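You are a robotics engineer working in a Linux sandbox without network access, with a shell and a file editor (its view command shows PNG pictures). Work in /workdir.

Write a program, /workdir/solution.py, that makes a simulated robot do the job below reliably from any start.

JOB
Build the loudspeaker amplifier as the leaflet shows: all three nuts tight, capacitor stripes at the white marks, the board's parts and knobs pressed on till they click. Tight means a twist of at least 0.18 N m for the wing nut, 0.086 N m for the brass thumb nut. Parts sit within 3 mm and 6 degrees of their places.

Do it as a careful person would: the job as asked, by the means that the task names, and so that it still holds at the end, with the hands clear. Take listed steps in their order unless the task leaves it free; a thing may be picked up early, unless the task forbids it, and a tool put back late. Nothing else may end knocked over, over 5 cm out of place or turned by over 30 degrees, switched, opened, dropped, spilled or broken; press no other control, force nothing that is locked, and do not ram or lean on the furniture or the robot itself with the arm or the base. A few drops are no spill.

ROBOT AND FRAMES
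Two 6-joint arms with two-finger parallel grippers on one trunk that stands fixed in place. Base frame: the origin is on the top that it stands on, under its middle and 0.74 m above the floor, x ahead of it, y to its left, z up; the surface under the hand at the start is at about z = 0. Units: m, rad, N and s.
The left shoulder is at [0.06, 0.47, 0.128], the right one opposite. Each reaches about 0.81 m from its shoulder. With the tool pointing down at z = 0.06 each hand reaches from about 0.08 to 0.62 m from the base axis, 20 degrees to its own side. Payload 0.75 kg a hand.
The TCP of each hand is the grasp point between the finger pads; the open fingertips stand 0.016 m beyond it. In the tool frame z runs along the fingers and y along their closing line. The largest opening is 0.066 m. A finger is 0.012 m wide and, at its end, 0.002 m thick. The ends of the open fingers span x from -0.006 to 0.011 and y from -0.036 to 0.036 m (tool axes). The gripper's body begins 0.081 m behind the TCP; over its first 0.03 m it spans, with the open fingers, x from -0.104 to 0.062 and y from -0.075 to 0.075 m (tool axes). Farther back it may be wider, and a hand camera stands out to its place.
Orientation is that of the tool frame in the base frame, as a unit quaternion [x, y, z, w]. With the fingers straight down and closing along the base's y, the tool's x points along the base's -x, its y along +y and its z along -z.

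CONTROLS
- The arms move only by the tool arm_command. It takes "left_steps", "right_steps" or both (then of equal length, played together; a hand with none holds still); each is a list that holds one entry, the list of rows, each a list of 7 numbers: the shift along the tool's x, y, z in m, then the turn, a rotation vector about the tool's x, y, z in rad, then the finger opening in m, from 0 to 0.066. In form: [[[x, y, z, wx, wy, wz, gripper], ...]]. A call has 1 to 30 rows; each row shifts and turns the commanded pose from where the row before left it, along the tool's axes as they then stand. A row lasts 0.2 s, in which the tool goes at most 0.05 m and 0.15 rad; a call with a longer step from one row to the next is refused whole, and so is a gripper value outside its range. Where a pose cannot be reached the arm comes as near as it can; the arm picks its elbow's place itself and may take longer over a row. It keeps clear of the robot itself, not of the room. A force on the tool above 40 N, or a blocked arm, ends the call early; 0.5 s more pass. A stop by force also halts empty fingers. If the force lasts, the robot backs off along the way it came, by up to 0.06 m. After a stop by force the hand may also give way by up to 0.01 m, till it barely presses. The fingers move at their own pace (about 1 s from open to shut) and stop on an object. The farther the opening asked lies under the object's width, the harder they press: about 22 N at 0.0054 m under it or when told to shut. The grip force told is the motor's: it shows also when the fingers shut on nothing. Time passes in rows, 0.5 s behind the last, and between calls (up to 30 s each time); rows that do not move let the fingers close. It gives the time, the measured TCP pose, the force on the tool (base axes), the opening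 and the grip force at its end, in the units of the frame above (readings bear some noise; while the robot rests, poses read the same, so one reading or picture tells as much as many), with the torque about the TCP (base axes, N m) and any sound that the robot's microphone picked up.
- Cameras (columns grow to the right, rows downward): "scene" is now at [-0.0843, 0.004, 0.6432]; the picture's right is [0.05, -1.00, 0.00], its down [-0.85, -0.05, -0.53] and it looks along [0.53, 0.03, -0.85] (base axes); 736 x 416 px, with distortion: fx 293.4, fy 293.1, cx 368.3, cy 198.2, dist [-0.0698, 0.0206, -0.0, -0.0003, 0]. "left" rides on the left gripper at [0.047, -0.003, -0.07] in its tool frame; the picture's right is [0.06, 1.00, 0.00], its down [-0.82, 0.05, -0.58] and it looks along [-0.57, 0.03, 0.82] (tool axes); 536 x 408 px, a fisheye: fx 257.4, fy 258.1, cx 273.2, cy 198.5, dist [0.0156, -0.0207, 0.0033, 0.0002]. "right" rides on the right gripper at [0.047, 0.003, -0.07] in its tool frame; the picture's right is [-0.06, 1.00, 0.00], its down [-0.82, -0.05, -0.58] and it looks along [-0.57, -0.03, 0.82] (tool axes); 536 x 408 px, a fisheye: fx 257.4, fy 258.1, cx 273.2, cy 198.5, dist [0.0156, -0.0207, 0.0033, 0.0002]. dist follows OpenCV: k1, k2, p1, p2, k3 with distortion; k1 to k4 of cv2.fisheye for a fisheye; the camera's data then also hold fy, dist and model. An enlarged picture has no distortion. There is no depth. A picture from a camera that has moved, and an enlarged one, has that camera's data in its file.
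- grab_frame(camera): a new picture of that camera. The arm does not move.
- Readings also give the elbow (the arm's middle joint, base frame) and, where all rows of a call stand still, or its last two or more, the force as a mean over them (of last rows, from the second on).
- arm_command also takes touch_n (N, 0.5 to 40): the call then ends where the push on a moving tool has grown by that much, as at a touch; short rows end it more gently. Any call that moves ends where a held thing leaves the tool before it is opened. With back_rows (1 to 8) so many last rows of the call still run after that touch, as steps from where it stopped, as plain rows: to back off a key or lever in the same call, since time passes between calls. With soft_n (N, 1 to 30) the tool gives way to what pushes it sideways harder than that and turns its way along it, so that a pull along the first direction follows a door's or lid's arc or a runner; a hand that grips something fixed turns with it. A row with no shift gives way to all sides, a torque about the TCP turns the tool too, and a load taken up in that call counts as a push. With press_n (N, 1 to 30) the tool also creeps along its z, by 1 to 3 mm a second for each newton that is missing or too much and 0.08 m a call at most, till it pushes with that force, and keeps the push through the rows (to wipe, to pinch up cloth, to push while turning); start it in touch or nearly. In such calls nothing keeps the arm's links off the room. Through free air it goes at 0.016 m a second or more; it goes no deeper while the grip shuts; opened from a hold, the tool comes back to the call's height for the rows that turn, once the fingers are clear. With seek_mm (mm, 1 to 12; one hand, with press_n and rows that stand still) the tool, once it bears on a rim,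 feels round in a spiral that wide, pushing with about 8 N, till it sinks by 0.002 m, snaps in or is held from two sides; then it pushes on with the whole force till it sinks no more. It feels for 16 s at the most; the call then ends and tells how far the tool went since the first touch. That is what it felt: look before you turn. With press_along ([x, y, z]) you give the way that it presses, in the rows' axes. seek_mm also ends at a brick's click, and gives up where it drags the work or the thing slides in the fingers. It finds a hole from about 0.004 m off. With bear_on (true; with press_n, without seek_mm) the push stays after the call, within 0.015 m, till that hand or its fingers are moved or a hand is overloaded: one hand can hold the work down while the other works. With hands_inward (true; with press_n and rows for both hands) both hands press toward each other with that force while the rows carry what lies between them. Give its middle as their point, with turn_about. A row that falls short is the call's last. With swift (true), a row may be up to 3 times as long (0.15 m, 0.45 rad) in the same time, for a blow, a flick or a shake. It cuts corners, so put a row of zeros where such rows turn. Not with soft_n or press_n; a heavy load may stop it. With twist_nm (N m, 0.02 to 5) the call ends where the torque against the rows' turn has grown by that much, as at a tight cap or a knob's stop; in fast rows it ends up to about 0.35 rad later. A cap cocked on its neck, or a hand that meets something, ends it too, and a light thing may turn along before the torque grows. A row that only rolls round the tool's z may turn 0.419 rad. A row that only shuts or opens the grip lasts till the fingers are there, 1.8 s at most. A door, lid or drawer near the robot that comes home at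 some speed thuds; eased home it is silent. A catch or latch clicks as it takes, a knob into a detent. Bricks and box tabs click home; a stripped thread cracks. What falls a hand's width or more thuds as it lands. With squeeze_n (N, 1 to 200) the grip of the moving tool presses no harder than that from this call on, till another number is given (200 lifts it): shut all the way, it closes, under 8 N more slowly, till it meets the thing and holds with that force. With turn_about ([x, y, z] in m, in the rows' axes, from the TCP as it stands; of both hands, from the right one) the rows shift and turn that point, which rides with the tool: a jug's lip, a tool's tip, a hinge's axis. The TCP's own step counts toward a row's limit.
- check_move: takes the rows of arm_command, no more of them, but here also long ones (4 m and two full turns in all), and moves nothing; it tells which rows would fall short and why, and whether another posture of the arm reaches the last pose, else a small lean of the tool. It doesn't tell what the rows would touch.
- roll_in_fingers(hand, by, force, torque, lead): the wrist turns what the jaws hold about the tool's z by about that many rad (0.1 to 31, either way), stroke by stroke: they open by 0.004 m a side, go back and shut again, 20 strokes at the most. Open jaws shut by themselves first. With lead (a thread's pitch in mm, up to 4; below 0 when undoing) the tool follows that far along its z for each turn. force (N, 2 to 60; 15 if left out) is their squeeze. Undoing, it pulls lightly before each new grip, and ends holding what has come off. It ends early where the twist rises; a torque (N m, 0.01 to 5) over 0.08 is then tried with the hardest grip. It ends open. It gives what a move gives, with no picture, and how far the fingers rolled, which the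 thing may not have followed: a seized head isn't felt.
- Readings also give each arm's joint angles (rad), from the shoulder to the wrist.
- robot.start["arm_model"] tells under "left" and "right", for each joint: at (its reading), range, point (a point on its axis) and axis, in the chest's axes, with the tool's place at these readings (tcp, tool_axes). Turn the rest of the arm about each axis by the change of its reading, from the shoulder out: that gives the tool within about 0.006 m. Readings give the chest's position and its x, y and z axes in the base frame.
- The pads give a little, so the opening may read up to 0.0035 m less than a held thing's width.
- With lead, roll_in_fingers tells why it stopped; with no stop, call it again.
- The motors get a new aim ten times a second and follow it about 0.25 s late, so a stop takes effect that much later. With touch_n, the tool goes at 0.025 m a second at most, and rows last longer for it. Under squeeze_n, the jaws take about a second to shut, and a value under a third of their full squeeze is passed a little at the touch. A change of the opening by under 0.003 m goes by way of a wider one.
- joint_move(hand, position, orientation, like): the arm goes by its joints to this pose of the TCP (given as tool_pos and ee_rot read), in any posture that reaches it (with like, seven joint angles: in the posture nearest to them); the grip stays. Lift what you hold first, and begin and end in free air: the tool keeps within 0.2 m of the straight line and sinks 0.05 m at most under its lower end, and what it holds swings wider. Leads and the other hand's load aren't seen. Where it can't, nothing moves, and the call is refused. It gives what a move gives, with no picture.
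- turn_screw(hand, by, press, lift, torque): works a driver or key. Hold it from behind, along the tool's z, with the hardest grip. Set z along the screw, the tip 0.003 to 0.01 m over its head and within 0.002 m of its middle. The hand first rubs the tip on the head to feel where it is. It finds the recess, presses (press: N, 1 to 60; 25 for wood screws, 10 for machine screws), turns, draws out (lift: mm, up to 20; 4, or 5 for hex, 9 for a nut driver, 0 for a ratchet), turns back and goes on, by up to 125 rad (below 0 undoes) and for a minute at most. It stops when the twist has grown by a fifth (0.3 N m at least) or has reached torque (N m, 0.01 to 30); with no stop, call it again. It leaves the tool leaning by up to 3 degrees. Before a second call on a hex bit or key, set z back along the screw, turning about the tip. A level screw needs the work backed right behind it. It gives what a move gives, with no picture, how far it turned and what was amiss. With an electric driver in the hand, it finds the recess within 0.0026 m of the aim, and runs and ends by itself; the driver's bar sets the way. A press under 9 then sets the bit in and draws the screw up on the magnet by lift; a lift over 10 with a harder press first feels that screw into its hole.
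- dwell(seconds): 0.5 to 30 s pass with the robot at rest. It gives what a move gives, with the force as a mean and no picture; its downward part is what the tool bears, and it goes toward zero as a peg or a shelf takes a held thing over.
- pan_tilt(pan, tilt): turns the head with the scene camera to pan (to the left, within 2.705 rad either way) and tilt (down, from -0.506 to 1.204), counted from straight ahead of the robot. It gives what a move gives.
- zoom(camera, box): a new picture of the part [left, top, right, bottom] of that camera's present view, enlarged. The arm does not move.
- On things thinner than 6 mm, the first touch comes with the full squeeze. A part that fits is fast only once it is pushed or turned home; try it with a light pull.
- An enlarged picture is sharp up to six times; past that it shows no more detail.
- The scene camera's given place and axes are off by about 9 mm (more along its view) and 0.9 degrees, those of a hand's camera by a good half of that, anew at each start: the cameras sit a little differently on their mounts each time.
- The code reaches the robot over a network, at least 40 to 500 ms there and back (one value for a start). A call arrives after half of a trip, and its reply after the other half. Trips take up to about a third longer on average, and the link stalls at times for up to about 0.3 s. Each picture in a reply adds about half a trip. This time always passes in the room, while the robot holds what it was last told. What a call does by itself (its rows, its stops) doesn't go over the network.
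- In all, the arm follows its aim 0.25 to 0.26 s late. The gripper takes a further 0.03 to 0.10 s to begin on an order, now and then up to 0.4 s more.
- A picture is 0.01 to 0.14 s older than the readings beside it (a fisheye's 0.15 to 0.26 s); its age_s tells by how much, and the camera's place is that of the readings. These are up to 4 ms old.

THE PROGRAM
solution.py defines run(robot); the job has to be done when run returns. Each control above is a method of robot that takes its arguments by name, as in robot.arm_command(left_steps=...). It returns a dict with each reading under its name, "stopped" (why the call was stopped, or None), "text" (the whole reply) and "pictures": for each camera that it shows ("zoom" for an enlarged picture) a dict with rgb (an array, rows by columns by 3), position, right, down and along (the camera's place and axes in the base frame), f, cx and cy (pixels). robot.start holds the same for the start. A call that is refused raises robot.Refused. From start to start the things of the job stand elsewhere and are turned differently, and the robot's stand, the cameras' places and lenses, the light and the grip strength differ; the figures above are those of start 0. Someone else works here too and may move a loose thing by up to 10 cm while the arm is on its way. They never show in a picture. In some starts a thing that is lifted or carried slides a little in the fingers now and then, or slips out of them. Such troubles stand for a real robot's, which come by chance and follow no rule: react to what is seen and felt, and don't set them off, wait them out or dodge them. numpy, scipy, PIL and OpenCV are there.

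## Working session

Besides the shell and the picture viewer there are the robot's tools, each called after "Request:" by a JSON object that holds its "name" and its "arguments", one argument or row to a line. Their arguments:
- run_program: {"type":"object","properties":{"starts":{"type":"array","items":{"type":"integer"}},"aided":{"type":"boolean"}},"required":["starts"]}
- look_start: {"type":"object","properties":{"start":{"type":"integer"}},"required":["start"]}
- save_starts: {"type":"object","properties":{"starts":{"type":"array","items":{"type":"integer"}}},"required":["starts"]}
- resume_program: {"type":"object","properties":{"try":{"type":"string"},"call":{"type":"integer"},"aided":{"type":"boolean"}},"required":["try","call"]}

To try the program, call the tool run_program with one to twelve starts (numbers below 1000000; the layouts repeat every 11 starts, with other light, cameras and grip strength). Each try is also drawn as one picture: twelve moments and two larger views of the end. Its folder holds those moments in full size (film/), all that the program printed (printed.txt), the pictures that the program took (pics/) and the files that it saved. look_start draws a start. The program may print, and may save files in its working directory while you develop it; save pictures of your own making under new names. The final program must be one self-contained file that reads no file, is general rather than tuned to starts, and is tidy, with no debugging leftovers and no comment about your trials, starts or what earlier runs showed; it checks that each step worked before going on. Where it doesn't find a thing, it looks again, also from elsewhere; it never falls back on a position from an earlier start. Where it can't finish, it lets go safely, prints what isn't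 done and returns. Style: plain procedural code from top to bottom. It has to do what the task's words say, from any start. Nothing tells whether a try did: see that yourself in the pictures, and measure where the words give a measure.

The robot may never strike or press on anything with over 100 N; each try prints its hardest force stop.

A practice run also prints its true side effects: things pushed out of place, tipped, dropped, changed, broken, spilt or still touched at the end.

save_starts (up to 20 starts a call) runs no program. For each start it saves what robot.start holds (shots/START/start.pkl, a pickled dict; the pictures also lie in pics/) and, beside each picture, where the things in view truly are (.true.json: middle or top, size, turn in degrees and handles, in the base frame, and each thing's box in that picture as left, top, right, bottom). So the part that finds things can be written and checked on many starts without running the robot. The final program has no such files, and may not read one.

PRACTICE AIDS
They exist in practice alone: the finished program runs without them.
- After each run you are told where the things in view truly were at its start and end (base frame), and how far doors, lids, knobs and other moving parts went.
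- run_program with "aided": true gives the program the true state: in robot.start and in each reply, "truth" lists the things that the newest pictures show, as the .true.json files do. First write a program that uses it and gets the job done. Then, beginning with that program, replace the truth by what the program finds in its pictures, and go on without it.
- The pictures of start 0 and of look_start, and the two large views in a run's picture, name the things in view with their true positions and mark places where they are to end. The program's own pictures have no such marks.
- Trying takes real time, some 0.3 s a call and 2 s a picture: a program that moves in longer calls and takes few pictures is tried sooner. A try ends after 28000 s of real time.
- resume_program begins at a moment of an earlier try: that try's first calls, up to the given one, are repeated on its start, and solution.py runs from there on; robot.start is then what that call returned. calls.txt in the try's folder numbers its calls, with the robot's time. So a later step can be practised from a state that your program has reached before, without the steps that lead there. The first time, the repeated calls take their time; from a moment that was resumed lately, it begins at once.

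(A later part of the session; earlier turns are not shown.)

```bash
cd /workdir && sed -n 200,340p src/e_survey.py; cat dev/fv.py; cat dev/ln1.py; ls runs/024_start154/fits | sed -n '150,200p' | tr '\n' ' '
```

```text
        if (0.02 if kind == 'wing nut' else 0.2) < stats[index, cv2.CC_STAT_AREA] / size ** 2 < 6:
            spots.append(middles[index] * 2 + 0.5)
    return np.reshape(spots, (-1, 2))


def grown(shape, margin=1.5 * MM):
    """The shape made a little larger all round, for ray casting."""
    return dict(shape, offset=shape['offset'] + margin, extent=shape['extent'] + 2 * margin,
                radius=np.where(shape['radius'] > 0, shape['radius'] + margin, 0))


def misses_at(kind, pose):
    """How often a hand has come in vain for such a thing here."""
    return sum(one == kind and norm((place - pose)[:3, 3]) < 0.012 for one, place in WORLD['misses'])


def find_kind(picture, kind, hands, point=np.zeros(3), reach=9.0):
    """Fits of the unknown things of one kind that a wide picture shows (within reach of a point), the surest first."""
    known = things_in_place() + hands
    wanted = [thing for thing in loose_things(kind) if thing['pose'] is None]
    lasts = [thing['last'][:3, 3] * [1, 1, 0] for thing in wanted if thing['last'] is not None]
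    spots = paint_spots(picture, kind, known, lasts)
    spots = spots[sight_near(picture, spots, point, reach)]
    found = [examine(picture, kind, spot, known + fixtures()[1:]) for spot in spots]
    if sum(one['score'] > SURE_SCORE for one in found) < len(wanted):
        found += [examine_leaning(picture, kind, spot, known + fixtures()[1:]) for spot in spots[sight_near(picture, spots, lasts, ASTRAY)]]
    for candidate in found:
        candidate['score'] *= 0.65 ** misses_at(kind, candidate['pose'])
        if kind in ('pad', 'disc'):
            candidate['score'] *= min(1.0, abs(unit(moved(inv(candidate['pose']), picture['pose'][:3, 3]))[2]) / 0.45)
    sure, taken = [], [moved(pose, shape['centre']) for shape, pose in known if shape is SHAPES[kind]]
    for candidate in sorted(found, key=lambda one: -one['score']):
        middle = moved(candidate['pose'], SHAPES[kind]['centre'])
        if candidate['score'] > GOOD_SCORE and in_work_area(middle) and all(norm(middle - other) > 0.011 for other in taken):
            sure.append(candidate)
            taken.append(middle)
    note('find', kind, len(spots), [round(float(one['score']), 2) for one in found])  # DBG
    return sure


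def top_view(picture):
    """The bench seen straight from above: its colours and the place of each cell."""
    x, y = np.meshgrid(np.arange(0.0, 0.7, 0.003), np.arange(-0.5, 0.66, 0.003), indexing='ij')
    points = np.stack([x, y, 0 * x], -1)
    small = shrunk(picture, 4)
    return cv2.remap(small['rgb'], pixels(small, points).astype(np.float32), None, cv2.INTER_LINEAR), points


def patches(mask, least):
    """The connected patches of a mask with at least so many cells, the largest first."""
    count, labels, stats, _ = cv2.connectedComponentsWithStats(
        cv2.morphologyEx(mask.astype(np.uint8), cv2.MORPH_OPEN, np.ones((3, 3))))
    return [labels == 1 + index for index in np.argsort(-stats[1:, cv2.CC_STAT_AREA]) if stats[1 + index, cv2.CC_STAT_AREA] >= least]


def white_balance(colours, brightness=0.55):
    """Gains that make the chassis plate, of which these are colours, a middle grey."""
    return (brightness / np.maximum(np.median(colours, 0), 1)).astype(np.float32)


def find_fixtures(picture):
    """Finds the mat, the chassis and the trays, and corrects the picture's colours and its camera's pose by them."""
    top, points = top_view(picture)
    hsv = to_hsv(picture, top)
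    blue = patches((abs(hsv[..., 0] - 207) < 14) & (hsv[..., 1] > 0.32) & (points[..., 1] > -0.34), 150)
    if not blue:
        return False
    cells = points[np.any(blue, 0)]
    low, high = cells.min(0), cells.max(0)
    over_mat = ((points[..., 1] > low[1]) & (points[..., 1] < high[1]) & (points[..., 0] < high[0] + 0.012)
                & (points[..., 0] > 0.08))
    grey = patches(over_mat & (hsv[..., 1] < 0.26) & (hsv[..., 2] > 0.2) & (abs(hsv[..., 0] - 35) > 25) | over_mat & (hsv[..., 1] < 0.13), 1500)
    if not grey:
        return False
    picture['gain'] = white_balance(top[grey[0]])
    hsv = to_hsv(picture, top)
    (x, y), sides, angle = cv2.minAreaRect(points[grey[0]][:, :2].astype(np.float32))
    lengthwise = np.radians(angle if sides[0] > sides[1] else angle + 90)
    loose = spread(15, 1.2)
    found = {'mat': best_fit(picture, 'mat', [shift(*(low + high) / 2) @ about_z(a) for a in (-0.03, 0, 0.03)], 0.08, loose, [], 1)}
    level_camera(picture, found)
    flat = spread((15, 15, 1), (0.3, 0.3, 3))
    found['chassis'] = best_fit(picture, 'chassis', [shift(x, y) @ about_z(lengthwise + a) for a in (0, np.pi)], 0.03, flat, [])
    middle = found['mat']['pose'][:3, 3]
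    for kind, offset, reach in (('small tray', (-0.03, -0.25, 0), 0.07), ('large tray', (-0.03, 0.24, 0), 0.1)):
        poses = [shift(*middle + offset) @ about_z(a) for a in np.radians(np.arange(-42, 43, 3))]
        found[kind] = best_fit(picture, 'stocked tray' if kind == 'large tray' else kind, poses, reach, flat,
                               [(SHAPES['mat'], found['mat']['pose'])])
    for _ in range(2):
        for kind in FIXTURES:
            others = [(SHAPES[other], found[other]['pose']) for other in FIXTURES if other != kind]
            found[kind] = fit(picture, SHAPES[kind], found[kind]['pose'], spread(3, 0.5), others, (4, 3, 2))
        level_camera(picture, found)
    note('fixtures', {kind: round(found[kind]['score'], 2) for kind in FIXTURES})  # DBG
    if min(one['score'] for one in found.values()) < 0.18 or found['chassis']['score'] < 0.35:
        return False
    WORLD.update({kind: found[kind]['pose'] for kind in FIXTURES})
    WORLD['bench'] = shape_of([(paint, moved(WORLD[kind], corners), radius) for kind in FIXTURES
                               for paint, corners, radius in SOLIDS[kind]], 1.5)
    find_surroundings(picture)
    return True


def level_camera(picture, found):
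    """Moves the camera so that the fixtures lie flat on the bench, and settles their poses."""
    total, pull, levers = np.diag(np.diag(spread(20, 2))[2:5]), np.zeros(3), {}
    for kind, one in found.items():
        x, y, z = one['pose'][:3, 3]
        levers[kind] = np.array([z, -one['pose'][1, 2], one['pose'][0, 2]]), np.array([[1, y, -x], [0, 1, 0], [0, 0, 1]])
        weight = inv(inv(one['weight'] + spread(50, 10))[2:5, 2:5] + inv(spread(0.7, 0.05))[2:5, 2:5])
        total += levers[kind][1].T @ weight @ levers[kind][1]
        pull -= levers[kind][1].T @ weight @ levers[kind][0]
    lift, roll, pitch = np.linalg.solve(total, pull)
    correction = frame(rotation([roll, pitch, 0]), (0, 0, lift))
    picture['pose'] = correction @ picture['pose']
    for kind, one in found.items():
        weight = one['weight'] + spread(50, 10)
        off = levers[kind][0] + levers[kind][1] @ [lift, roll, pitch]
        dx, dy, turn = np.linalg.solve(weight[np.ix_([0, 1, 5], [0, 1, 5])], weight[[0, 1, 5], 2:5] @ off)
        pose = correction @ one['pose']
        one['pose'] = shift(pose[0, 3] + dx, pose[1, 3] + dy) @ about_z(heading(pose) + turn)


def find_surroundings(picture):
    """Finds what the arms have to keep clear of: the wall, the other kit on its red mat, the leaflets."""
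    top, points = top_view(picture)
    x, y = points[:, 0, 0], points[0, :, 1]
    far, middle = WORLD['mat'][0, 3] + 0.1575, WORLD['mat'][1, 3]
    WORLD['wall'], WORLD['kit edge'] = middle + 0.52, middle - 0.405
    paper = to_hsv(picture, top)[..., 1] < 0.16
    strip = paper[(x > far + 0.045) & (x < far + 0.065)].mean(0) * (y > WORLD['kit edge']) * (y < WORLD['wall'] - 0.03)
    centre = y[np.convolve(strip, np.ones(int(0.436 / (y[1] - y[0]))), 'same').argmax()]
    foot = x[((paper[:, abs(y - centre) < 0.2].mean(1) > 0.5) & (x > far) | (x > far + 0.04)).argmax()]
    WORLD['leaflets'] = [(foot, centre - 0.218, centre + 0.218), (far + 0.003, middle - 0.88, middle - 0.448)]
    solids = [(paint, moved(WORLD['mat'], corners), radius) for paint, corners, radius in ROOM_BY_THE_MAT] + ROBOT_STAND
    for foot, right, left in np.array(WORLD['leaflets']) / MM:
        solids.append(block('side', *([(x, y, z) for x, y in ((front, right), (950, right), (950, left), (front, left))]
                                      for front, z in ((foot, 0), (foot + 148, 265)))))
    WORLD['obstacles'] = solids
import sys,glob,cv2,numpy as np
sys.path.insert(0,'/workdir/dev');from mont import mont
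# fv.py cols width  START:a-b[:pattern] ...   (latest run of that start)
cols,width=int(sys.argv[1]),int(sys.argv[2]);ims=[]
for spec in sys.argv[3:]:
    s,rng,*pat=spec.split(':');a,b=(rng.split('-')*2)[:2]
    d=sorted(glob.glob('/workdir/runs/*_start%s'%s))[-1]
    for f in sorted(glob.glob(d+'/fits/*.jpg')):
        n=int(f.split('/')[-1][:4])
        if int(a)<=n<=int(b) and (not pat or any(p in f.split('/')[-1] for p in pat[0].split(','))):
            im=cv2.imread(f);g=min(2.2,150/max(np.percentile(im,75),1));im=np.clip(im*max(g,1),0,255).astype('u1')
            cv2.putText(im,s,(4,im.shape[0]-8),0,0.8,(0,255,255),2);ims.append(im)
print(len(ims));mont(ims,'/workdir/pics/a.png',cols,width)
exec(open('dev/fake.py').read())
# usage: RUN START:kind:call,call,...
ims=[];run=sys.argv[1]
for a in sys.argv[2:]:
    s,kind,ns=a.split(':');kind=kind.replace('_',' ');L=readlog(run+'_start'+s);last=None
    for n in map(int,ns.split(',')):
        e=[e for e in L if e['what'] in('scene','picture') and e['n']==n][-1]
        if e['what']=='scene': e['file']=glob.glob('runs/%s_start%s*/fits/%04d_scene.jpg'%(run,s,n))[0]
        m=usepic(e);t0=time.time();WORLD['misses']=[]
        T=[t for t in loose_things(kind) if t['pose'] is None] or loose_things(kind)[:1]
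        for t in T: last=t['last'] if last is None else last; t.update(pose=None,last=last)
        F=find_kind(m,kind,[fingers_of(e['tag'])] if 'tag' in e else [])
        print(a.split(':')[0],n,NOTES[-1][2],sorted(NOTES[-1][3])[::-1][:5],[(round(f['score'],2),(moved(f['pose'],SHAPES[kind]['centre'])*1000).round().tolist(),f['pose'][:3,2].round(2).tolist()) for f in F[:2]],'%.0fs'%(time.time()-t0))
        im=np.ascontiguousarray(m['rgb'][:,:,::-1])
        for f,col in zip(F,[(0,255,0)]+[(255,0,255)]*9):
            for q in outline(m,SHAPES[kind],f['pose'],[],4)['spot']: cv2.circle(im,tuple(int(x) for x in q),1,col,-1)
        c=pixels(m,moved(F[0]['pose'],SHAPES[kind]['centre']) if F else last[:3,3]*[1,1,0]).astype(int);h=200
        c=np.clip(c,h,np.array(im.shape[1::-1])-h);im=im[c[1]-h:c[1]+h,c[0]-h:c[0]+h].copy();cv2.putText(im,'%s %d %s'%(s,n,round(F[0]['score'],2) if F else '-'),(4,18),0,0.6,(0,255,255),2);ims.append(im)
show(ims,min(len(ims),5),min(1700,400*len(ims)))
1076_look_sink.jpg 1077_second_sink.jpg 1101_scene.jpg 1104_hunt.jpg 1106_hunt.jpg 1108_hunt.jpg 1110_hunt.jpg 1112_hunt.jpg 1114_hunt.jpg 1117_hunt.jpg 1120_hunt.jpg 1141_scene.jpg 1143_look_card.jpg 1144_second_card.jpg 1151_hand_card.jpg 1154_hand_card.jpg 1155_seat_board.jpg 1162_pressed_card.jpg 1167_done_card.jpg 1171_look_fuse.jpg 1178_hand_fuse.jpg 1181_hand_fuse.jpg 1182_seat_board.jpg 1189_pressed_fuse.jpg 1194_done_fuse.jpg 1196_look_red_knob.jpg 1205_hand_red_knob.jpg 1207_hand_red_knob.jpg 1208_seat_board.jpg 1222_done_red_knob.jpg 1224_look_black_knob.jpg 1231_hand_black_knob.jpg 1233_hand_black_knob.jpg 1234_seat_board.jpg 1244_done_black_knob.jpg 1246_look_black_knob.jpg 1253_hand_black_knob.jpg 1256_hand_black_knob.jpg 1257_seat_board.jpg 1264_pressed_black_knob.jpg 1269_done_black_knob.jpg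 
```

```bash
cd /workdir && python3 dev/fv.py 4 1700 154:1027-1033:hunt 154:1073-1077 && cp pics/a.png pics/b.png && python3 dev/fv.py 1 1700 154:1007-1007
```

```text
5
1
```

View /workdir/pics/a.png

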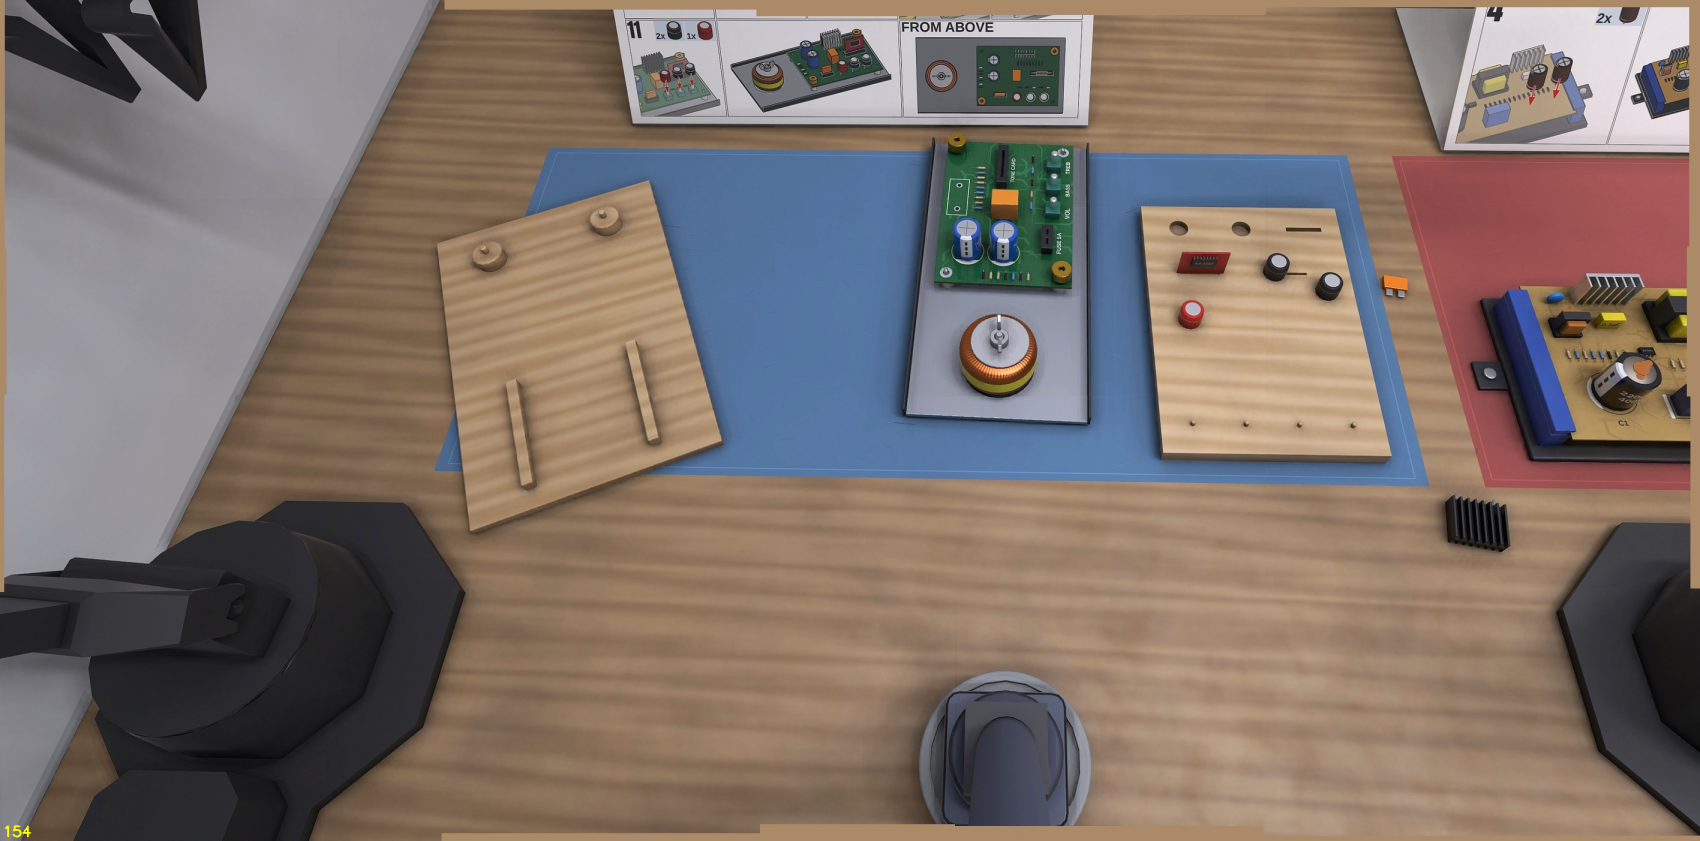

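View /workdir/pics/b.png

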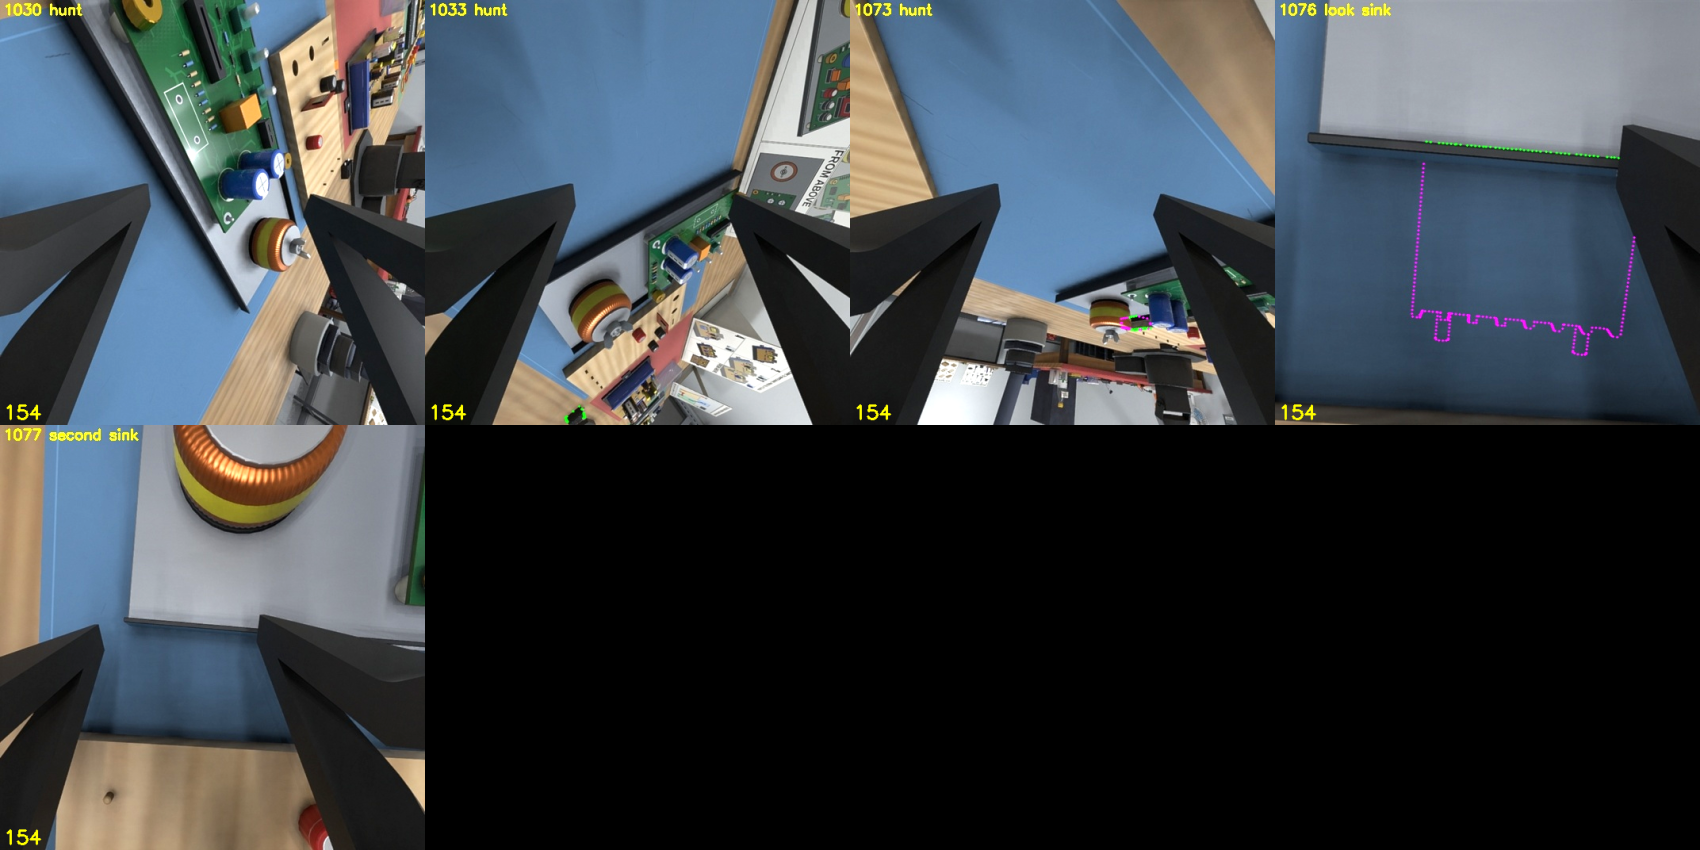

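```bash
cd /workdir && cat dev/fake.py dev/lab.py dev/v1.py | head -120; sed -n '/sink/p' src/c_parts.py; ls runs/024_start154 | tr '\n' ' ' | cut -c1-600
```

```text
exec(open('dev/lab.py').read())
def note_call(*a): pass
def note_picture(*a): pass
def note_fit(*a): pass
def checkpoint(*a): pass
def ideal_arms():
    for hand in SHOULDERS:
        m=frame(np.array([[0.06*(1 if hand=='left' else -1),1,0],[-0.82,0.05*(1 if hand=='left' else -1),-0.58],[-0.57,0.03*(1 if hand=='left' else -1),0.82]]).T,(0.047,0,-0.07));u,_,v=np.linalg.svd(m[:3,:3]);m[:3,:3]=u@v
        ARMS[hand]={'mount':m,'told mount':m,'base':np.eye(4),'offsets':np.zeros(6),'tool':np.eye(4),'way':np.zeros(6),'opening':WIDEST,'width':WIDEST,'held':None,'views':[]}
        ARMS[hand]['joints']=joints_for(hand,rest_pose(hand))
def layouts(S=range(22,33)):
    for s in S:
        WORLD.clear();WORLD.update(pickle.load(open('dev/world_%d.pkl'%s,'rb')));ideal_arms();[t.setdefault('tries',0) for t in WORLD['things']];yield s
def readlog(run):
    d=sorted(glob.glob('/workdir/runs/%s*'%run))[-1];L=[]
    with open(d+'/log.pkl','rb') as f:
        while True:
            try: L.append(pickle.load(f))
            except EOFError: break
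    files=sorted(f for f in glob.glob(d+'/pics/*.png') if not f.split('/')[-1].startswith('000'))
    files=sorted(files,key=lambda f:int(f.split('/')[-1].split('_')[0]));files=files[-max([e.get('pic',0) for e in L]+[1]):]
    for e in L:
        if e['what']=='picture': e['file']=files[e['pic']-1]
    return L
def usepic(e,run=None):
    w,a=e['state'];WORLD.update(w);ARMS.clear();ARMS.update(a)
    return dict(e['picture'],rgb=cv2.imread(e['file'])[:,:,::-1].copy())
import sys,os,time,pickle,glob
sys.path.insert(0,'/workdir/dev')
for _f in sorted(glob.glob('/workdir/src/*.py')): exec(compile(open(_f).read(),_f,'exec'))
exec(open('/workdir/dev/load.py').read())
from mont import mont
np.set_printoptions(precision=3,suppress=True,linewidth=170)
def topic(p,gain=(1,1,1)):
    return dict(rgb=p['rgb'],f=p['f'],centre=np.array([p['cx'],p['cy']]),pose=frame(np.array([p['right'],p['down'],p['along']]).T@np.eye(3),p['position']),gain=np.array(gain,'f')/255)
def ortho(p):
    u,_,v=np.linalg.svd(p['pose'][:3,:3]);p['pose'][:3,:3]=u@v;return p
def draw(pic,things,scale=1,others=(),crop=True,step=3,margin=1.15,size=None):
    E=[outline(pic,s,T,[t for j,t in enumerate(things) if j!=i]+list(others),step) for i,(s,T) in enumerate(things)]
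    im=pic['rgb'][:,:,::-1];o=np.zeros(2,int)
    sp=np.vstack([e['spot'] for e in E])
    if crop and len(sp):
        c=(sp.min(0)+sp.max(0))/2;h=(sp.max(0)-sp.min(0))/2*margin+6
        if size: h[:]=h.max()
        o=np.maximum(c-h,0).astype(int);e=(c+h).astype(int);im=im[o[1]:e[1],o[0]:e[0]]
    if size: scale=size/max(im.shape[:2])
    im=cv2.resize(im,None,fx=scale,fy=scale,interpolation=cv2.INTER_CUBIC if scale>1 else cv2.INTER_AREA)
    for e in E:
        if len(e['spot'])==0: continue
        off,m=match_edges(pic,e,2)
        for s,a,b in zip((e['spot']-o+0.5)*scale-0.5,off,m):
            cv2.circle(im,tuple(int(v) for v in s*8),7,(0,255,0) if abs(a)<1 and b>0.3 else (255,0,255),-1,cv2.LINE_AA,3)
    return im
def show(ims,cols=3,w=1800): mont(ims,'/workdir/pics/a.png',cols,w)
def rdpose(r,h):
    from scipy.spatial.transform import Rotation as Ro
    return frame(Ro.from_quat(r[h+'_ee_rot']).as_matrix(),r[h+'_tool_pos'])

from scipy.spatial import cKDTree
def fitdims(build,par,views,free=None,rounds=(6,4,3,2,2),prior=1.5,verbose=True,step=3):
    """views: dicts pic,pose,belief,others,w,key (views with one key share the pose)"""
    par=dict(par);free=list(par) if free is None else free;p0=dict(par);n=len(free);G={}
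    for i,v in enumerate(views): v.setdefault('exp',v['pose'].copy());G.setdefault(v.get('key',i),[]).append(v)
    mk=lambda p,v:build(p,v) if build.__code__.co_varnames[1:2]==("v",) else build(p)
    for span in rounds:
        cache={};data=[]
        for g in G.values():
            rows=[]
            for v in g:
                ck=v.get('w')
                if ck not in cache: cache[ck]=mk(par,v),[mk(dict(par,**{k:par[k]+1e-5}),v) for k in free]
                sh,D=cache[ck];pic=v['pic']
                e=outline(pic,sh,v['pose'],v.get('others',()),step);v['score']=0
                if len(e['spot'])<8: continue
                off,m=match_edges(pic,e,span);v['score']=np.mean(m/(1+(off/1.2)**4))
                eye=moved(inv(v['pose']),pic['pose'][:3,3])
                def loc(s):
                    l=s['point'];side=s['side'][:,None];away=(eye-l)*[1,1,0];sh_=np.minimum(s['radius'][s['owner'],None]*abs(side)/norm(away,axis=1)[:,None],1)
                    return l+sh_**2*away+side*sh_*np.sqrt(1-sh_**2)*np.cross(UP,away)
                L=loc(sh);idx=cKDTree(L).query(e['local'])[1]
                Jp=edge_slopes(pic,moved(v['pose'],e['local']),e['normal'],v['pose'][:3,3])
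                Jd=np.array([(Jp[:,:3]*((loc(d)[idx]-L[idx])@v['pose'][:3,:3].T)).sum(1)/1e-5 if len(d['point'])==len(L) else 0*off for d in D]).reshape(n,len(off)).T
                rows.append(np.c_[Jp,Jd,off,m])
            if rows: data.append([g,np.vstack(rows),np.zeros(6)])
        d=np.zeros(n)
        for sc in(span,span/2,span/3,span/4):
            A=np.eye(n)/prior**2;b=np.array([p0[k]-par[k] for k in free])/prior**2;keep=[]
            for g,R,x in data:
                v=g[0];Jp,Jd,off,m=R[:,:6],R[:,6:-2],R[:,-2],R[:,-1];w=m/(1+((off-Jp@x-Jd@d)/sc)**2)**2
                Hp=inv(Jp.T*w@Jp+v['belief']);X=Jd.T*w@Jp;gp=Jp.T@(w*off)+v['belief']@twist_between(v['pose'],v['exp'])
                A+=Jd.T*w@Jd-X@Hp@X.T;b+=Jd.T@(w*off)-X@Hp@gp;keep.append((Hp,X,gp))
            d=np.linalg.solve(A,b)
            for dat,(Hp,X,gp) in zip(data,keep): dat[2]=Hp@(gp-X.T@d)
        for k,x in zip(free,d): par[k]+=x
        for g,R,x in data:
            for v in g: v['pose']=nudged(v['pose'],x)
    sd=np.sqrt(np.diag(inv(A)))
    if verbose: print(' '.join('%s=%.2f(%.2f)'%(k,par[k],s) for k,s in zip(free,sd)),'| score %.2f'%np.mean([v['score'] for v in views]))
    return par
def note(*a): NOTES.append(a)
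NOTES=[]
def scenes(S=range(22,33)):
    for s in S:
        L,P=loadrun('010_start%d'%s);m=ortho(topic(mosaic([getpic(e) for e in P[1:17]])));yield s,m,L[-1]['truth']
exec(open('dev/fake.py').read())
def loadstate(run,n=None):
    fs=sorted(glob.glob('/workdir/runs/%s*/state_*.pkl'%run))
    f=fs[-1] if n is None else [f for f in fs if int(f[-8:-4])<=n][-1]
    (w,a),c,extra=pickle.load(open(f,'rb'));WORLD.clear();WORLD.update(w);ARMS.clear();ARMS.update(a);return c
if __name__=='__main__' and sys.argv[0].endswith('v1.py'):
  for s in (113,114,115):
    loadstate('021_start%d'%s)
    for h in ARMS:
        q=ARMS[h]['joints'];c,g=gaps(h,q[None],hand_balls(WIDEST),room(None,0.0))
        print(s,h,q,tool_pose(h)[:3,3],'gap',g.min(),len(ARMS[h]['views']),ARMS[h]['offsets'])
TRAY_HOLES = {'capacitor': ((90, 52), (90, 0)), 'sink': ((90, -52),), 'card': ((45, 39),), 'fuse': ((45, -39),)}
    'sink': [box('black', 0, 0, 36, 4, 0, 30)] + [box('black', x, 0, 1.4, 14, 0, 30) for x in np.linspace(-17.3, 17.3, 8)]
    'sink': (1, 'black', 2), 'black knob': (2, 'black', 0), 'disc': (1, 'grey', 0), 'spacer': (4, 'white', 0),
calls.txt film film.png fits log.pkl notes.txt pics printed.txt solution.py state_0073.pkl state_0101.pkl state_0103.pkl state_0134.pkl state_0136.pkl state_0166.pkl state_0188.pkl state_0190.pkl state_0210.pkl state_0220.pkl state_0222.pkl state_0232.pkl state_0251.pkl state_0253.pkl state_0263.pkl state_0283.pkl state_0285.pkl state_0295.pkl state_0317.pkl state_0415.pkl state_0444.pkl state_0446.pkl state_0475.pkl state_0477.pkl state_0501.pkl state_0503.pkl state_0524.pkl state_0538.pkl state_0540.pkl state_0562.pkl state_0586.pkl state_0603.pkl state_0616.pkl state_0630.pkl state_0632.pkl
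```

```bash
cd /workdir && cat src/d_vision.py
```

```text
# ---------------------------------------------------------------- matching drawings to pictures

def pixels(picture, points):
    seen = moved(inv(picture['pose']), points)
    return picture['f'] * seen[..., :2] / np.maximum(seen[..., 2:], 1e-3) + picture['centre']


def rays_through(picture, spots):
    flat = (np.asarray(spots, float) - picture['centre']) / picture['f']
    return np.concatenate([flat, np.ones_like(flat[..., :1])], -1) @ picture['pose'][:3, :3].T


def on_level(picture, spots, height):
    """Where the lines of sight through these pixels meet a level plane."""
    rays, eye = rays_through(picture, spots), picture['pose'][:3, 3]
    return eye + rays * (height - eye[2]) / np.minimum(rays[..., 2:], -1e-3)


def cast(shape, pose, eye, rays):
    """Distance to the first solid along each unit ray (inf for none), and that solid's paint."""
    eye, rays = moved(inv(pose), eye), rays @ pose[:3, :3]
    towards = shape['middle'] - eye
    ray, solid = np.nonzero((towards ** 2).sum(1) - (rays @ towards.T) ** 2 < shape['extent'] ** 2)
    slope = np.einsum('kpc,kc->kp', shape['normal'][solid], rays[ray]) + 1e-12
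    crossing = (shape['offset'] - shape['normal'] @ eye)[solid] / slope
    radius = np.where(shape['radius'] > 0, shape['radius'], 10.0)[solid]
    a = (rays[ray, :2] ** 2).sum(1) + 1e-12
    b = (rays[ray, :2] * towards[solid, :2]).sum(1)
    square = b * b - a * ((towards[solid, :2] ** 2).sum(1) - radius ** 2)
    root = np.sqrt(np.maximum(square, 0))
    near = np.maximum(np.where(slope < 0, crossing, -np.inf).max(1), (b - root) / a)
    far = np.minimum(np.where(slope > 0, crossing, np.inf).min(1), (b + root) / a)
    hits = np.nonzero((square > 0) & (near < far) & (near > 0))[0]
    hits = hits[np.argsort(-near[hits])]
    distance, paint = np.full(len(rays), np.inf), np.zeros(len(rays), int)
    distance[ray[hits]], paint[ray[hits]] = near[hits], shape['paint'][solid[hits]]
    return distance, paint


def cast_all(things, eye, rays):
    """As cast, for several (shape, pose) pairs; also tells which of them is hit (-1 for none)."""
    distance, paint, which = np.full(len(rays), np.inf), np.zeros(len(rays), int), np.full(len(rays), -1)
    for index, (shape, pose) in enumerate(things):
        reach, colour = cast(shape, pose, eye, rays)
        nearer = reach < distance
        distance[nearer], paint[nearer], which[nearer] = reach[nearer], colour[nearer], index
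    return distance, paint, which


def outline(picture, shape, pose, others=(), step=5.0):
    """The thing's edges as this picture should show them, with the paints on their two sides."""
    eye = picture['pose'][:3, 3]
    local_eye = moved(inv(pose), eye)
    pixel = max(norm(local_eye - shape['centre']), 0.05) / picture['f']
    use = np.nonzero(shape['rank'] % max(1, int(step * pixel / shape['pitch'] + 0.5)) == 0)[0]
    local, side = shape['point'][use], shape['side'][use, None]
    away = (local_eye - local) * [1, 1, 0]
    share = np.minimum(shape['radius'][shape['owner'][use], None] * abs(side) / norm(away, axis=1)[:, None], 1)
    local = local + share ** 2 * away + side * share * np.sqrt(1 - share ** 2) * np.cross(UP, away)
    point = moved(pose, local)
    spot = pixels(picture, point)
    height, width = picture['rgb'].shape[:2]
    keep = (spot > 3).all(1) & (spot < [width - 4, height - 4]).all(1) & ((point - eye) @ picture['pose'][:3, 2] > 0.02)
    use, local, point, spot = use[keep], local[keep], point[keep], spot[keep]
    things = [(shape, pose), *others]
    along = pixels(picture, point + 0.1 * MM * shape['direction'][use] @ pose[:3, :3].T) - spot
    keep = cast_all(things, eye, unit(point - eye))[0] > norm(point - eye, axis=1) - 0.3 * MM
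    keep &= norm(along, axis=1) > 0.2 * 0.1 * MM * picture['f'] / norm(point - eye, axis=1)
    local, point, spot, normal = local[keep], point[keep], spot[keep], unit(along[keep])[:, ::-1] * [1, -1]
    rays = unit(rays_through(picture, np.vstack([spot - 1.2 * normal, spot + 1.2 * normal])))
    distance, paint, which = (value.reshape(2, -1) for value in cast_all(things, eye, rays))
    flip = distance[1] < distance[0]
    normal[flip] *= -1
    paint[:, flip], which[:, flip] = paint[::-1, flip], which[::-1, flip]
    keep = (which[0] == 0) & (paint[0] != paint[1])
    return dict(local=local[keep], spot=spot[keep], normal=normal[keep], inner=paint[0, keep], outer=paint[1, keep])


def faces(picture, shape, pose, others=()):
    """Pixels spread over the thing with the paints to expect there, and the share of it that is in view."""
    eye = picture['pose'][:3, 3]
    corners = pixels(picture, moved(pose, np.where(np.indices((2, 2, 2)).reshape(3, -1).T, shape['low'], shape['high'])))
    spot = np.stack(np.meshgrid(*np.linspace(corners.min(0), corners.max(0), 17).T), -1).reshape(-1, 2)
    rays = unit(rays_through(picture, spot))
    distance, paint = cast(shape, pose, eye, rays)
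    seen = (distance < cast_all(others, eye, rays)[0]) & (spot > 1).all(1) & (spot < np.array(picture['rgb'].shape[1::-1]) - 2).all(1)
    return spot[seen], paint[seen], seen.sum() / max(np.isfinite(distance).sum(), 1)


def to_hsv(picture, rgb):
    return cv2.cvtColor(rgb.astype(np.float32) * picture['gain'], cv2.COLOR_RGB2HSV)


def likeness(hsv, paint):
    """How well colours fit a paint, from 0 to 1."""
    hue0, hue1, sat0, sat1, val0, val1 = np.moveaxis(PAINT_RANGES[paint], -1, 0)
    hue = np.abs((hsv[..., 0] - (hue0 + hue1) / 2 + 180) % 360 - 180) - (hue1 - hue0) / 2
    hue = hue * ((sat0 > 0) | (hsv[..., 1] > 0.25))
    sat = np.maximum(sat0 - hsv[..., 1], hsv[..., 1] - sat1)
    val = np.maximum(val0 - hsv[..., 2], hsv[..., 2] - val1)
    return np.clip(1 - np.maximum(np.maximum(hue / 8, sat / 0.12), val / 0.12), 0, 1)


def match_edges(picture, edges, span):
    """Looks up to span pixels to both sides of each edge point: offset of the best edge, and its merit."""
    steps = np.arange(-span - 3, span + 4, dtype=np.float32)
    across = edges['spot'][:, None] + edges['normal'][:, None] * steps[:, None]
    along = edges['normal'][:, None, ::-1] * [1, -1]
    profile = sum(cv2.remap(picture['rgb'], (across + k * along).astype(np.float32), None, cv2.INTER_LINEAR,
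                            borderMode=cv2.BORDER_REPLICATE).astype(np.float32) for k in (-1.2, 0, 1.2)) / 3
    light = profile ** 1.5
    change = norm(light[:, 2:] - light[:, :-2], axis=2)
    contrast = norm(profile[:, 4:-2] - profile[:, 2:-4], axis=2) / (20 + 0.25 * profile[:, 3:-3].max(2))
    hsv = to_hsv(picture, profile)
    inner, outer = (likeness(hsv, edges[side][:, None]) for side in ('inner', 'outer'))
    before, after = np.maximum(inner[:, :-6], inner[:, 1:-5]), np.minimum(inner[:, 6:], inner[:, 5:-1])
    beyond = np.where(edges['outer'][:, None] == PAINT['any'], 1 - after, np.maximum(outer[:, 6:], outer[:, 5:-1]))
    left, middle, right = change[:, 1:-3], change[:, 2:-2], change[:, 3:-1]
    merit = contrast ** 2 / (contrast ** 2 + 0.3 ** 2) * (0.2 + 0.8 * before) * (0.4 + 0.6 * beyond)
    merit *= (middle >= left) & (middle > right)
    best = (merit * (1 - 0.5 * (steps[3:-3] / span) ** 2) * (1 + 0.1 * np.minimum(contrast, 2))).argmax(1)
    pick = np.arange(len(best)), best
    fine = 0.5 * (right - left)[pick] / np.maximum((2 * middle - left - right)[pick], 1e-6)
    return best - span + np.clip(fine, -0.5, 0.5), merit[pick]


def spread(shifts, turns, axes=np.eye(3)):
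    """The weight of a belief about a pose, from its spreads (mm and degrees) along three axes."""
    weight = np.zeros((6, 6))
    weight[:3, :3] = axes[:3, :3] / (np.ones(3) * shifts * MM) ** 2 @ axes[:3, :3].T
    weight[3:, 3:] = axes[:3, :3] / np.radians(np.ones(3) * turns) ** 2 @ axes[:3, :3].T
    return weight


def edge_slopes(picture, point, normal, origin):
    """How each edge point moves across its edge (pixels) when the thing is nudged."""
    seen = moved(inv(picture['pose']), point)
    slope = np.c_[normal, -(normal * seen[:, :2]).sum(1) / seen[:, 2]] * picture['f'] / seen[:, 2:]
    slope = slope @ picture['pose'][:3, :3].T
    return np.c_[slope, np.cross(point - origin, slope)]


def unseen(pose):
    return dict(pose=pose, score=0.0, edges=0.0, count=0, share=0.0, weight=np.zeros((6, 6)))


def fit(picture, shape, pose, belief, others=(), spans=(8, 5, 3, 2), expected=None, step=5.0):
    """Moves the drawing onto the picture's edges. The belief ties it to the expected pose.

    Gives the pose, scores from 0 to 1 (in all, and for the edges alone), how much is in view (edge points, share)
    and what that tells (a weight).
    """
    expected = pose if expected is None else expected
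    found = unseen(pose)
    for span in spans:
        edges = outline(picture, shape, pose, others, step)
        if len(edges['spot']) < 8:
            return found
        offset, merit = match_edges(picture, edges, span)
        goal = edges['spot'] + offset[:, None] * edges['normal']
        for scale in (span, span / 2, span / 3, span / 4):
            point = moved(pose, edges['local'])
            miss = ((goal - pixels(picture, point)) * edges['normal']).sum(1)
            slopes = edge_slopes(picture, point, edges['normal'], pose[:3, 3])
            trust = merit / (1 + (miss / scale) ** 2) ** 2 / 1.5
            weight = slopes.T * trust @ slopes
            pull = slopes.T @ (trust * miss) + belief @ twist_between(pose, expected)
            pose = nudged(pose, np.linalg.solve(weight + belief, pull))
        _, cell, crowd = np.unique((edges['spot'] // step) @ [1, 1e4], return_inverse=True, return_counts=True)
        score = np.average(merit / (1 + (miss / 1.2) ** 4), weights=1 / np.maximum(crowd[cell], 2))
        found.update(pose=pose, score=float(score), count=len(miss), weight=weight)
    spot, paint, found['share'] = faces(picture, shape, pose, others)
    found['edges'] = found['score']
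    if len(spot):
        columns, rows = np.round(spot).astype(int).T
        found['score'] *= float(likeness(to_hsv(picture, picture['rgb'][None, rows, columns])[0], paint).mean())
    return found


def facing(picture, point, radius, pixel):
    """The picture around a point, as a camera turned towards it would show it at this size of pixel."""
    eye = picture['pose'][:3, 3]
    along = unit(point - eye)
    right = unit(np.cross(picture['pose'][:3, 1], along))
    half = int(radius / pixel) + 4
    view = dict(pose=frame(np.c_[right, np.cross(along, right), along], eye), f=norm(point - eye) / pixel,
                centre=np.array([half, half], float), gain=picture['gain'])
    finer = int(np.clip(picture['f'] / view['f'] + 0.5, 1, 4))
    side = (2 * half + 1) * finer
    corners = np.array([(0, 0), (side, 0), (side, side), (0, side)], np.float32)
    source = pixels(picture, eye + rays_through(view, (corners + 0.5) / finer - 0.5)).astype(np.float32)
    rgb = cv2.warpPerspective(picture['rgb'], cv2.getPerspectiveTransform(source, corners), (side, side), borderMode=cv2.BORDER_REPLICATE)
    view['rgb'] = cv2.resize(rgb, (2 * half + 1, 2 * half + 1), interpolation=cv2.INTER_AREA)
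    return view


def search(picture, shape, poses, reach, others=(), detail=22):
    """Slides the drawing, in each of these poses, up to reach over the picture. Gives the poses, best first."""
    pixel = shape['size'] / detail
    view = facing(picture, moved(poses[0], shape['centre']), reach + 1.3 * shape['size'], pixel)
    smooth = cv2.GaussianBlur(view['rgb'].astype(np.float32), (0, 0), 0.7)
    scale = 4 * (20 + 0.25 * smooth.max(2))
    dx, dy = cv2.Sobel(smooth, -1, 1, 0), cv2.Sobel(smooth, -1, 0, 1)
    strength = [norm(dx * np.cos(a) + dy * np.sin(a), axis=2) / scale for a in np.arange(8) * np.pi / 8]
    strength = [np.maximum(strength[k] - 0.7 * strength[(k + 4) % 8], 0) for k in range(8)]
    hsv = to_hsv(view, view['rgb'])
    maps = np.array([cv2.blur(s / (s + 0.25), (2, 2), anchor=(0, 0)) for s in strength] +
                    [likeness(hsv, paint) for paint in range(len(PAINTS))], np.float32)
    side, limit = maps.shape[1], int(reach / pixel)
    slides = np.stack(np.meshgrid(*[np.arange(-limit, limit + 1)] * 2), -1).reshape(-1, 2)
    slides = slides[norm(slides, axis=1) <= limit + 0.5]
    batches = np.array_split(slides @ [1, side], len(slides) // 200 + 1)
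    results = []
    for pose in poses:
        edges = outline(view, shape, pose, others, 2.5)
        if len(edges['spot']) < 8:
            continue
        way = np.round(np.arctan2(edges['normal'][:, 1], edges['normal'][:, 0]) * 8 / np.pi).astype(int) % 8
        free = edges['outer'] == PAINT['any']
        inside, paint, _ = faces(view, shape, pose, others)
        layer = np.r_[way, 8 + edges['inner'], 8 + np.where(free, edges['inner'], edges['outer']), 8 + paint]
        spot = np.vstack([edges['spot'], edges['spot'] + 0.5 - 1.6 * edges['normal'],
                          edges['spot'] + 0.5 + 1.6 * edges['normal'], inside + 0.5]).astype(int).clip(limit, side - 1 - limit)
        weight = np.r_[np.r_[np.full(len(way), 0.45), np.full(len(way), 0.25), np.where(free, -0.2, 0.2)] / (len(way) + 4),
                       np.full(len(paint), 0.5) / (len(paint) + 2)].astype(np.float32)
        index = (layer * side + spot[:, 1]) * side + spot[:, 0]
        score = np.concatenate([maps.ravel()[part[:, None] + index] @ weight for part in batches]) + 0.2 * free.mean()
        middle = moved(pose, shape['centre'])
        place = on_level(view, pixels(view, middle) + slides[score.argmax()], middle[2])
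        results.append((score.max(), shift(*(place - middle)) @ pose))
    return [pose for _, pose in sorted(results, key=lambda result: -result[0])]


def likeliest(picture, shape, poses, others):
    """Of poses in which a thing fills the same room, the one whose paints fit the picture best."""
    view = facing(picture, moved(poses[0], shape['centre']), 1.2 * shape['size'], shape['size'] / 36)
    eye, hsv = view['pose'][:3, 3], to_hsv(view, view['rgb']).reshape(-1, 3)
    rays = unit(rays_through(view, np.argwhere(np.ones(view['rgb'].shape[:2]))[:, ::-1]))
    hidden = cast_all(others, eye, rays)[0]
    scores = []
    for pose in poses:
        distance, paint = cast(shape, pose, eye, rays)
        seen = distance < hidden
        scores.append((likeness(hsv[seen], paint[seen]) - 0.4).sum())
    return poses[int(np.argmax(scores))]
```

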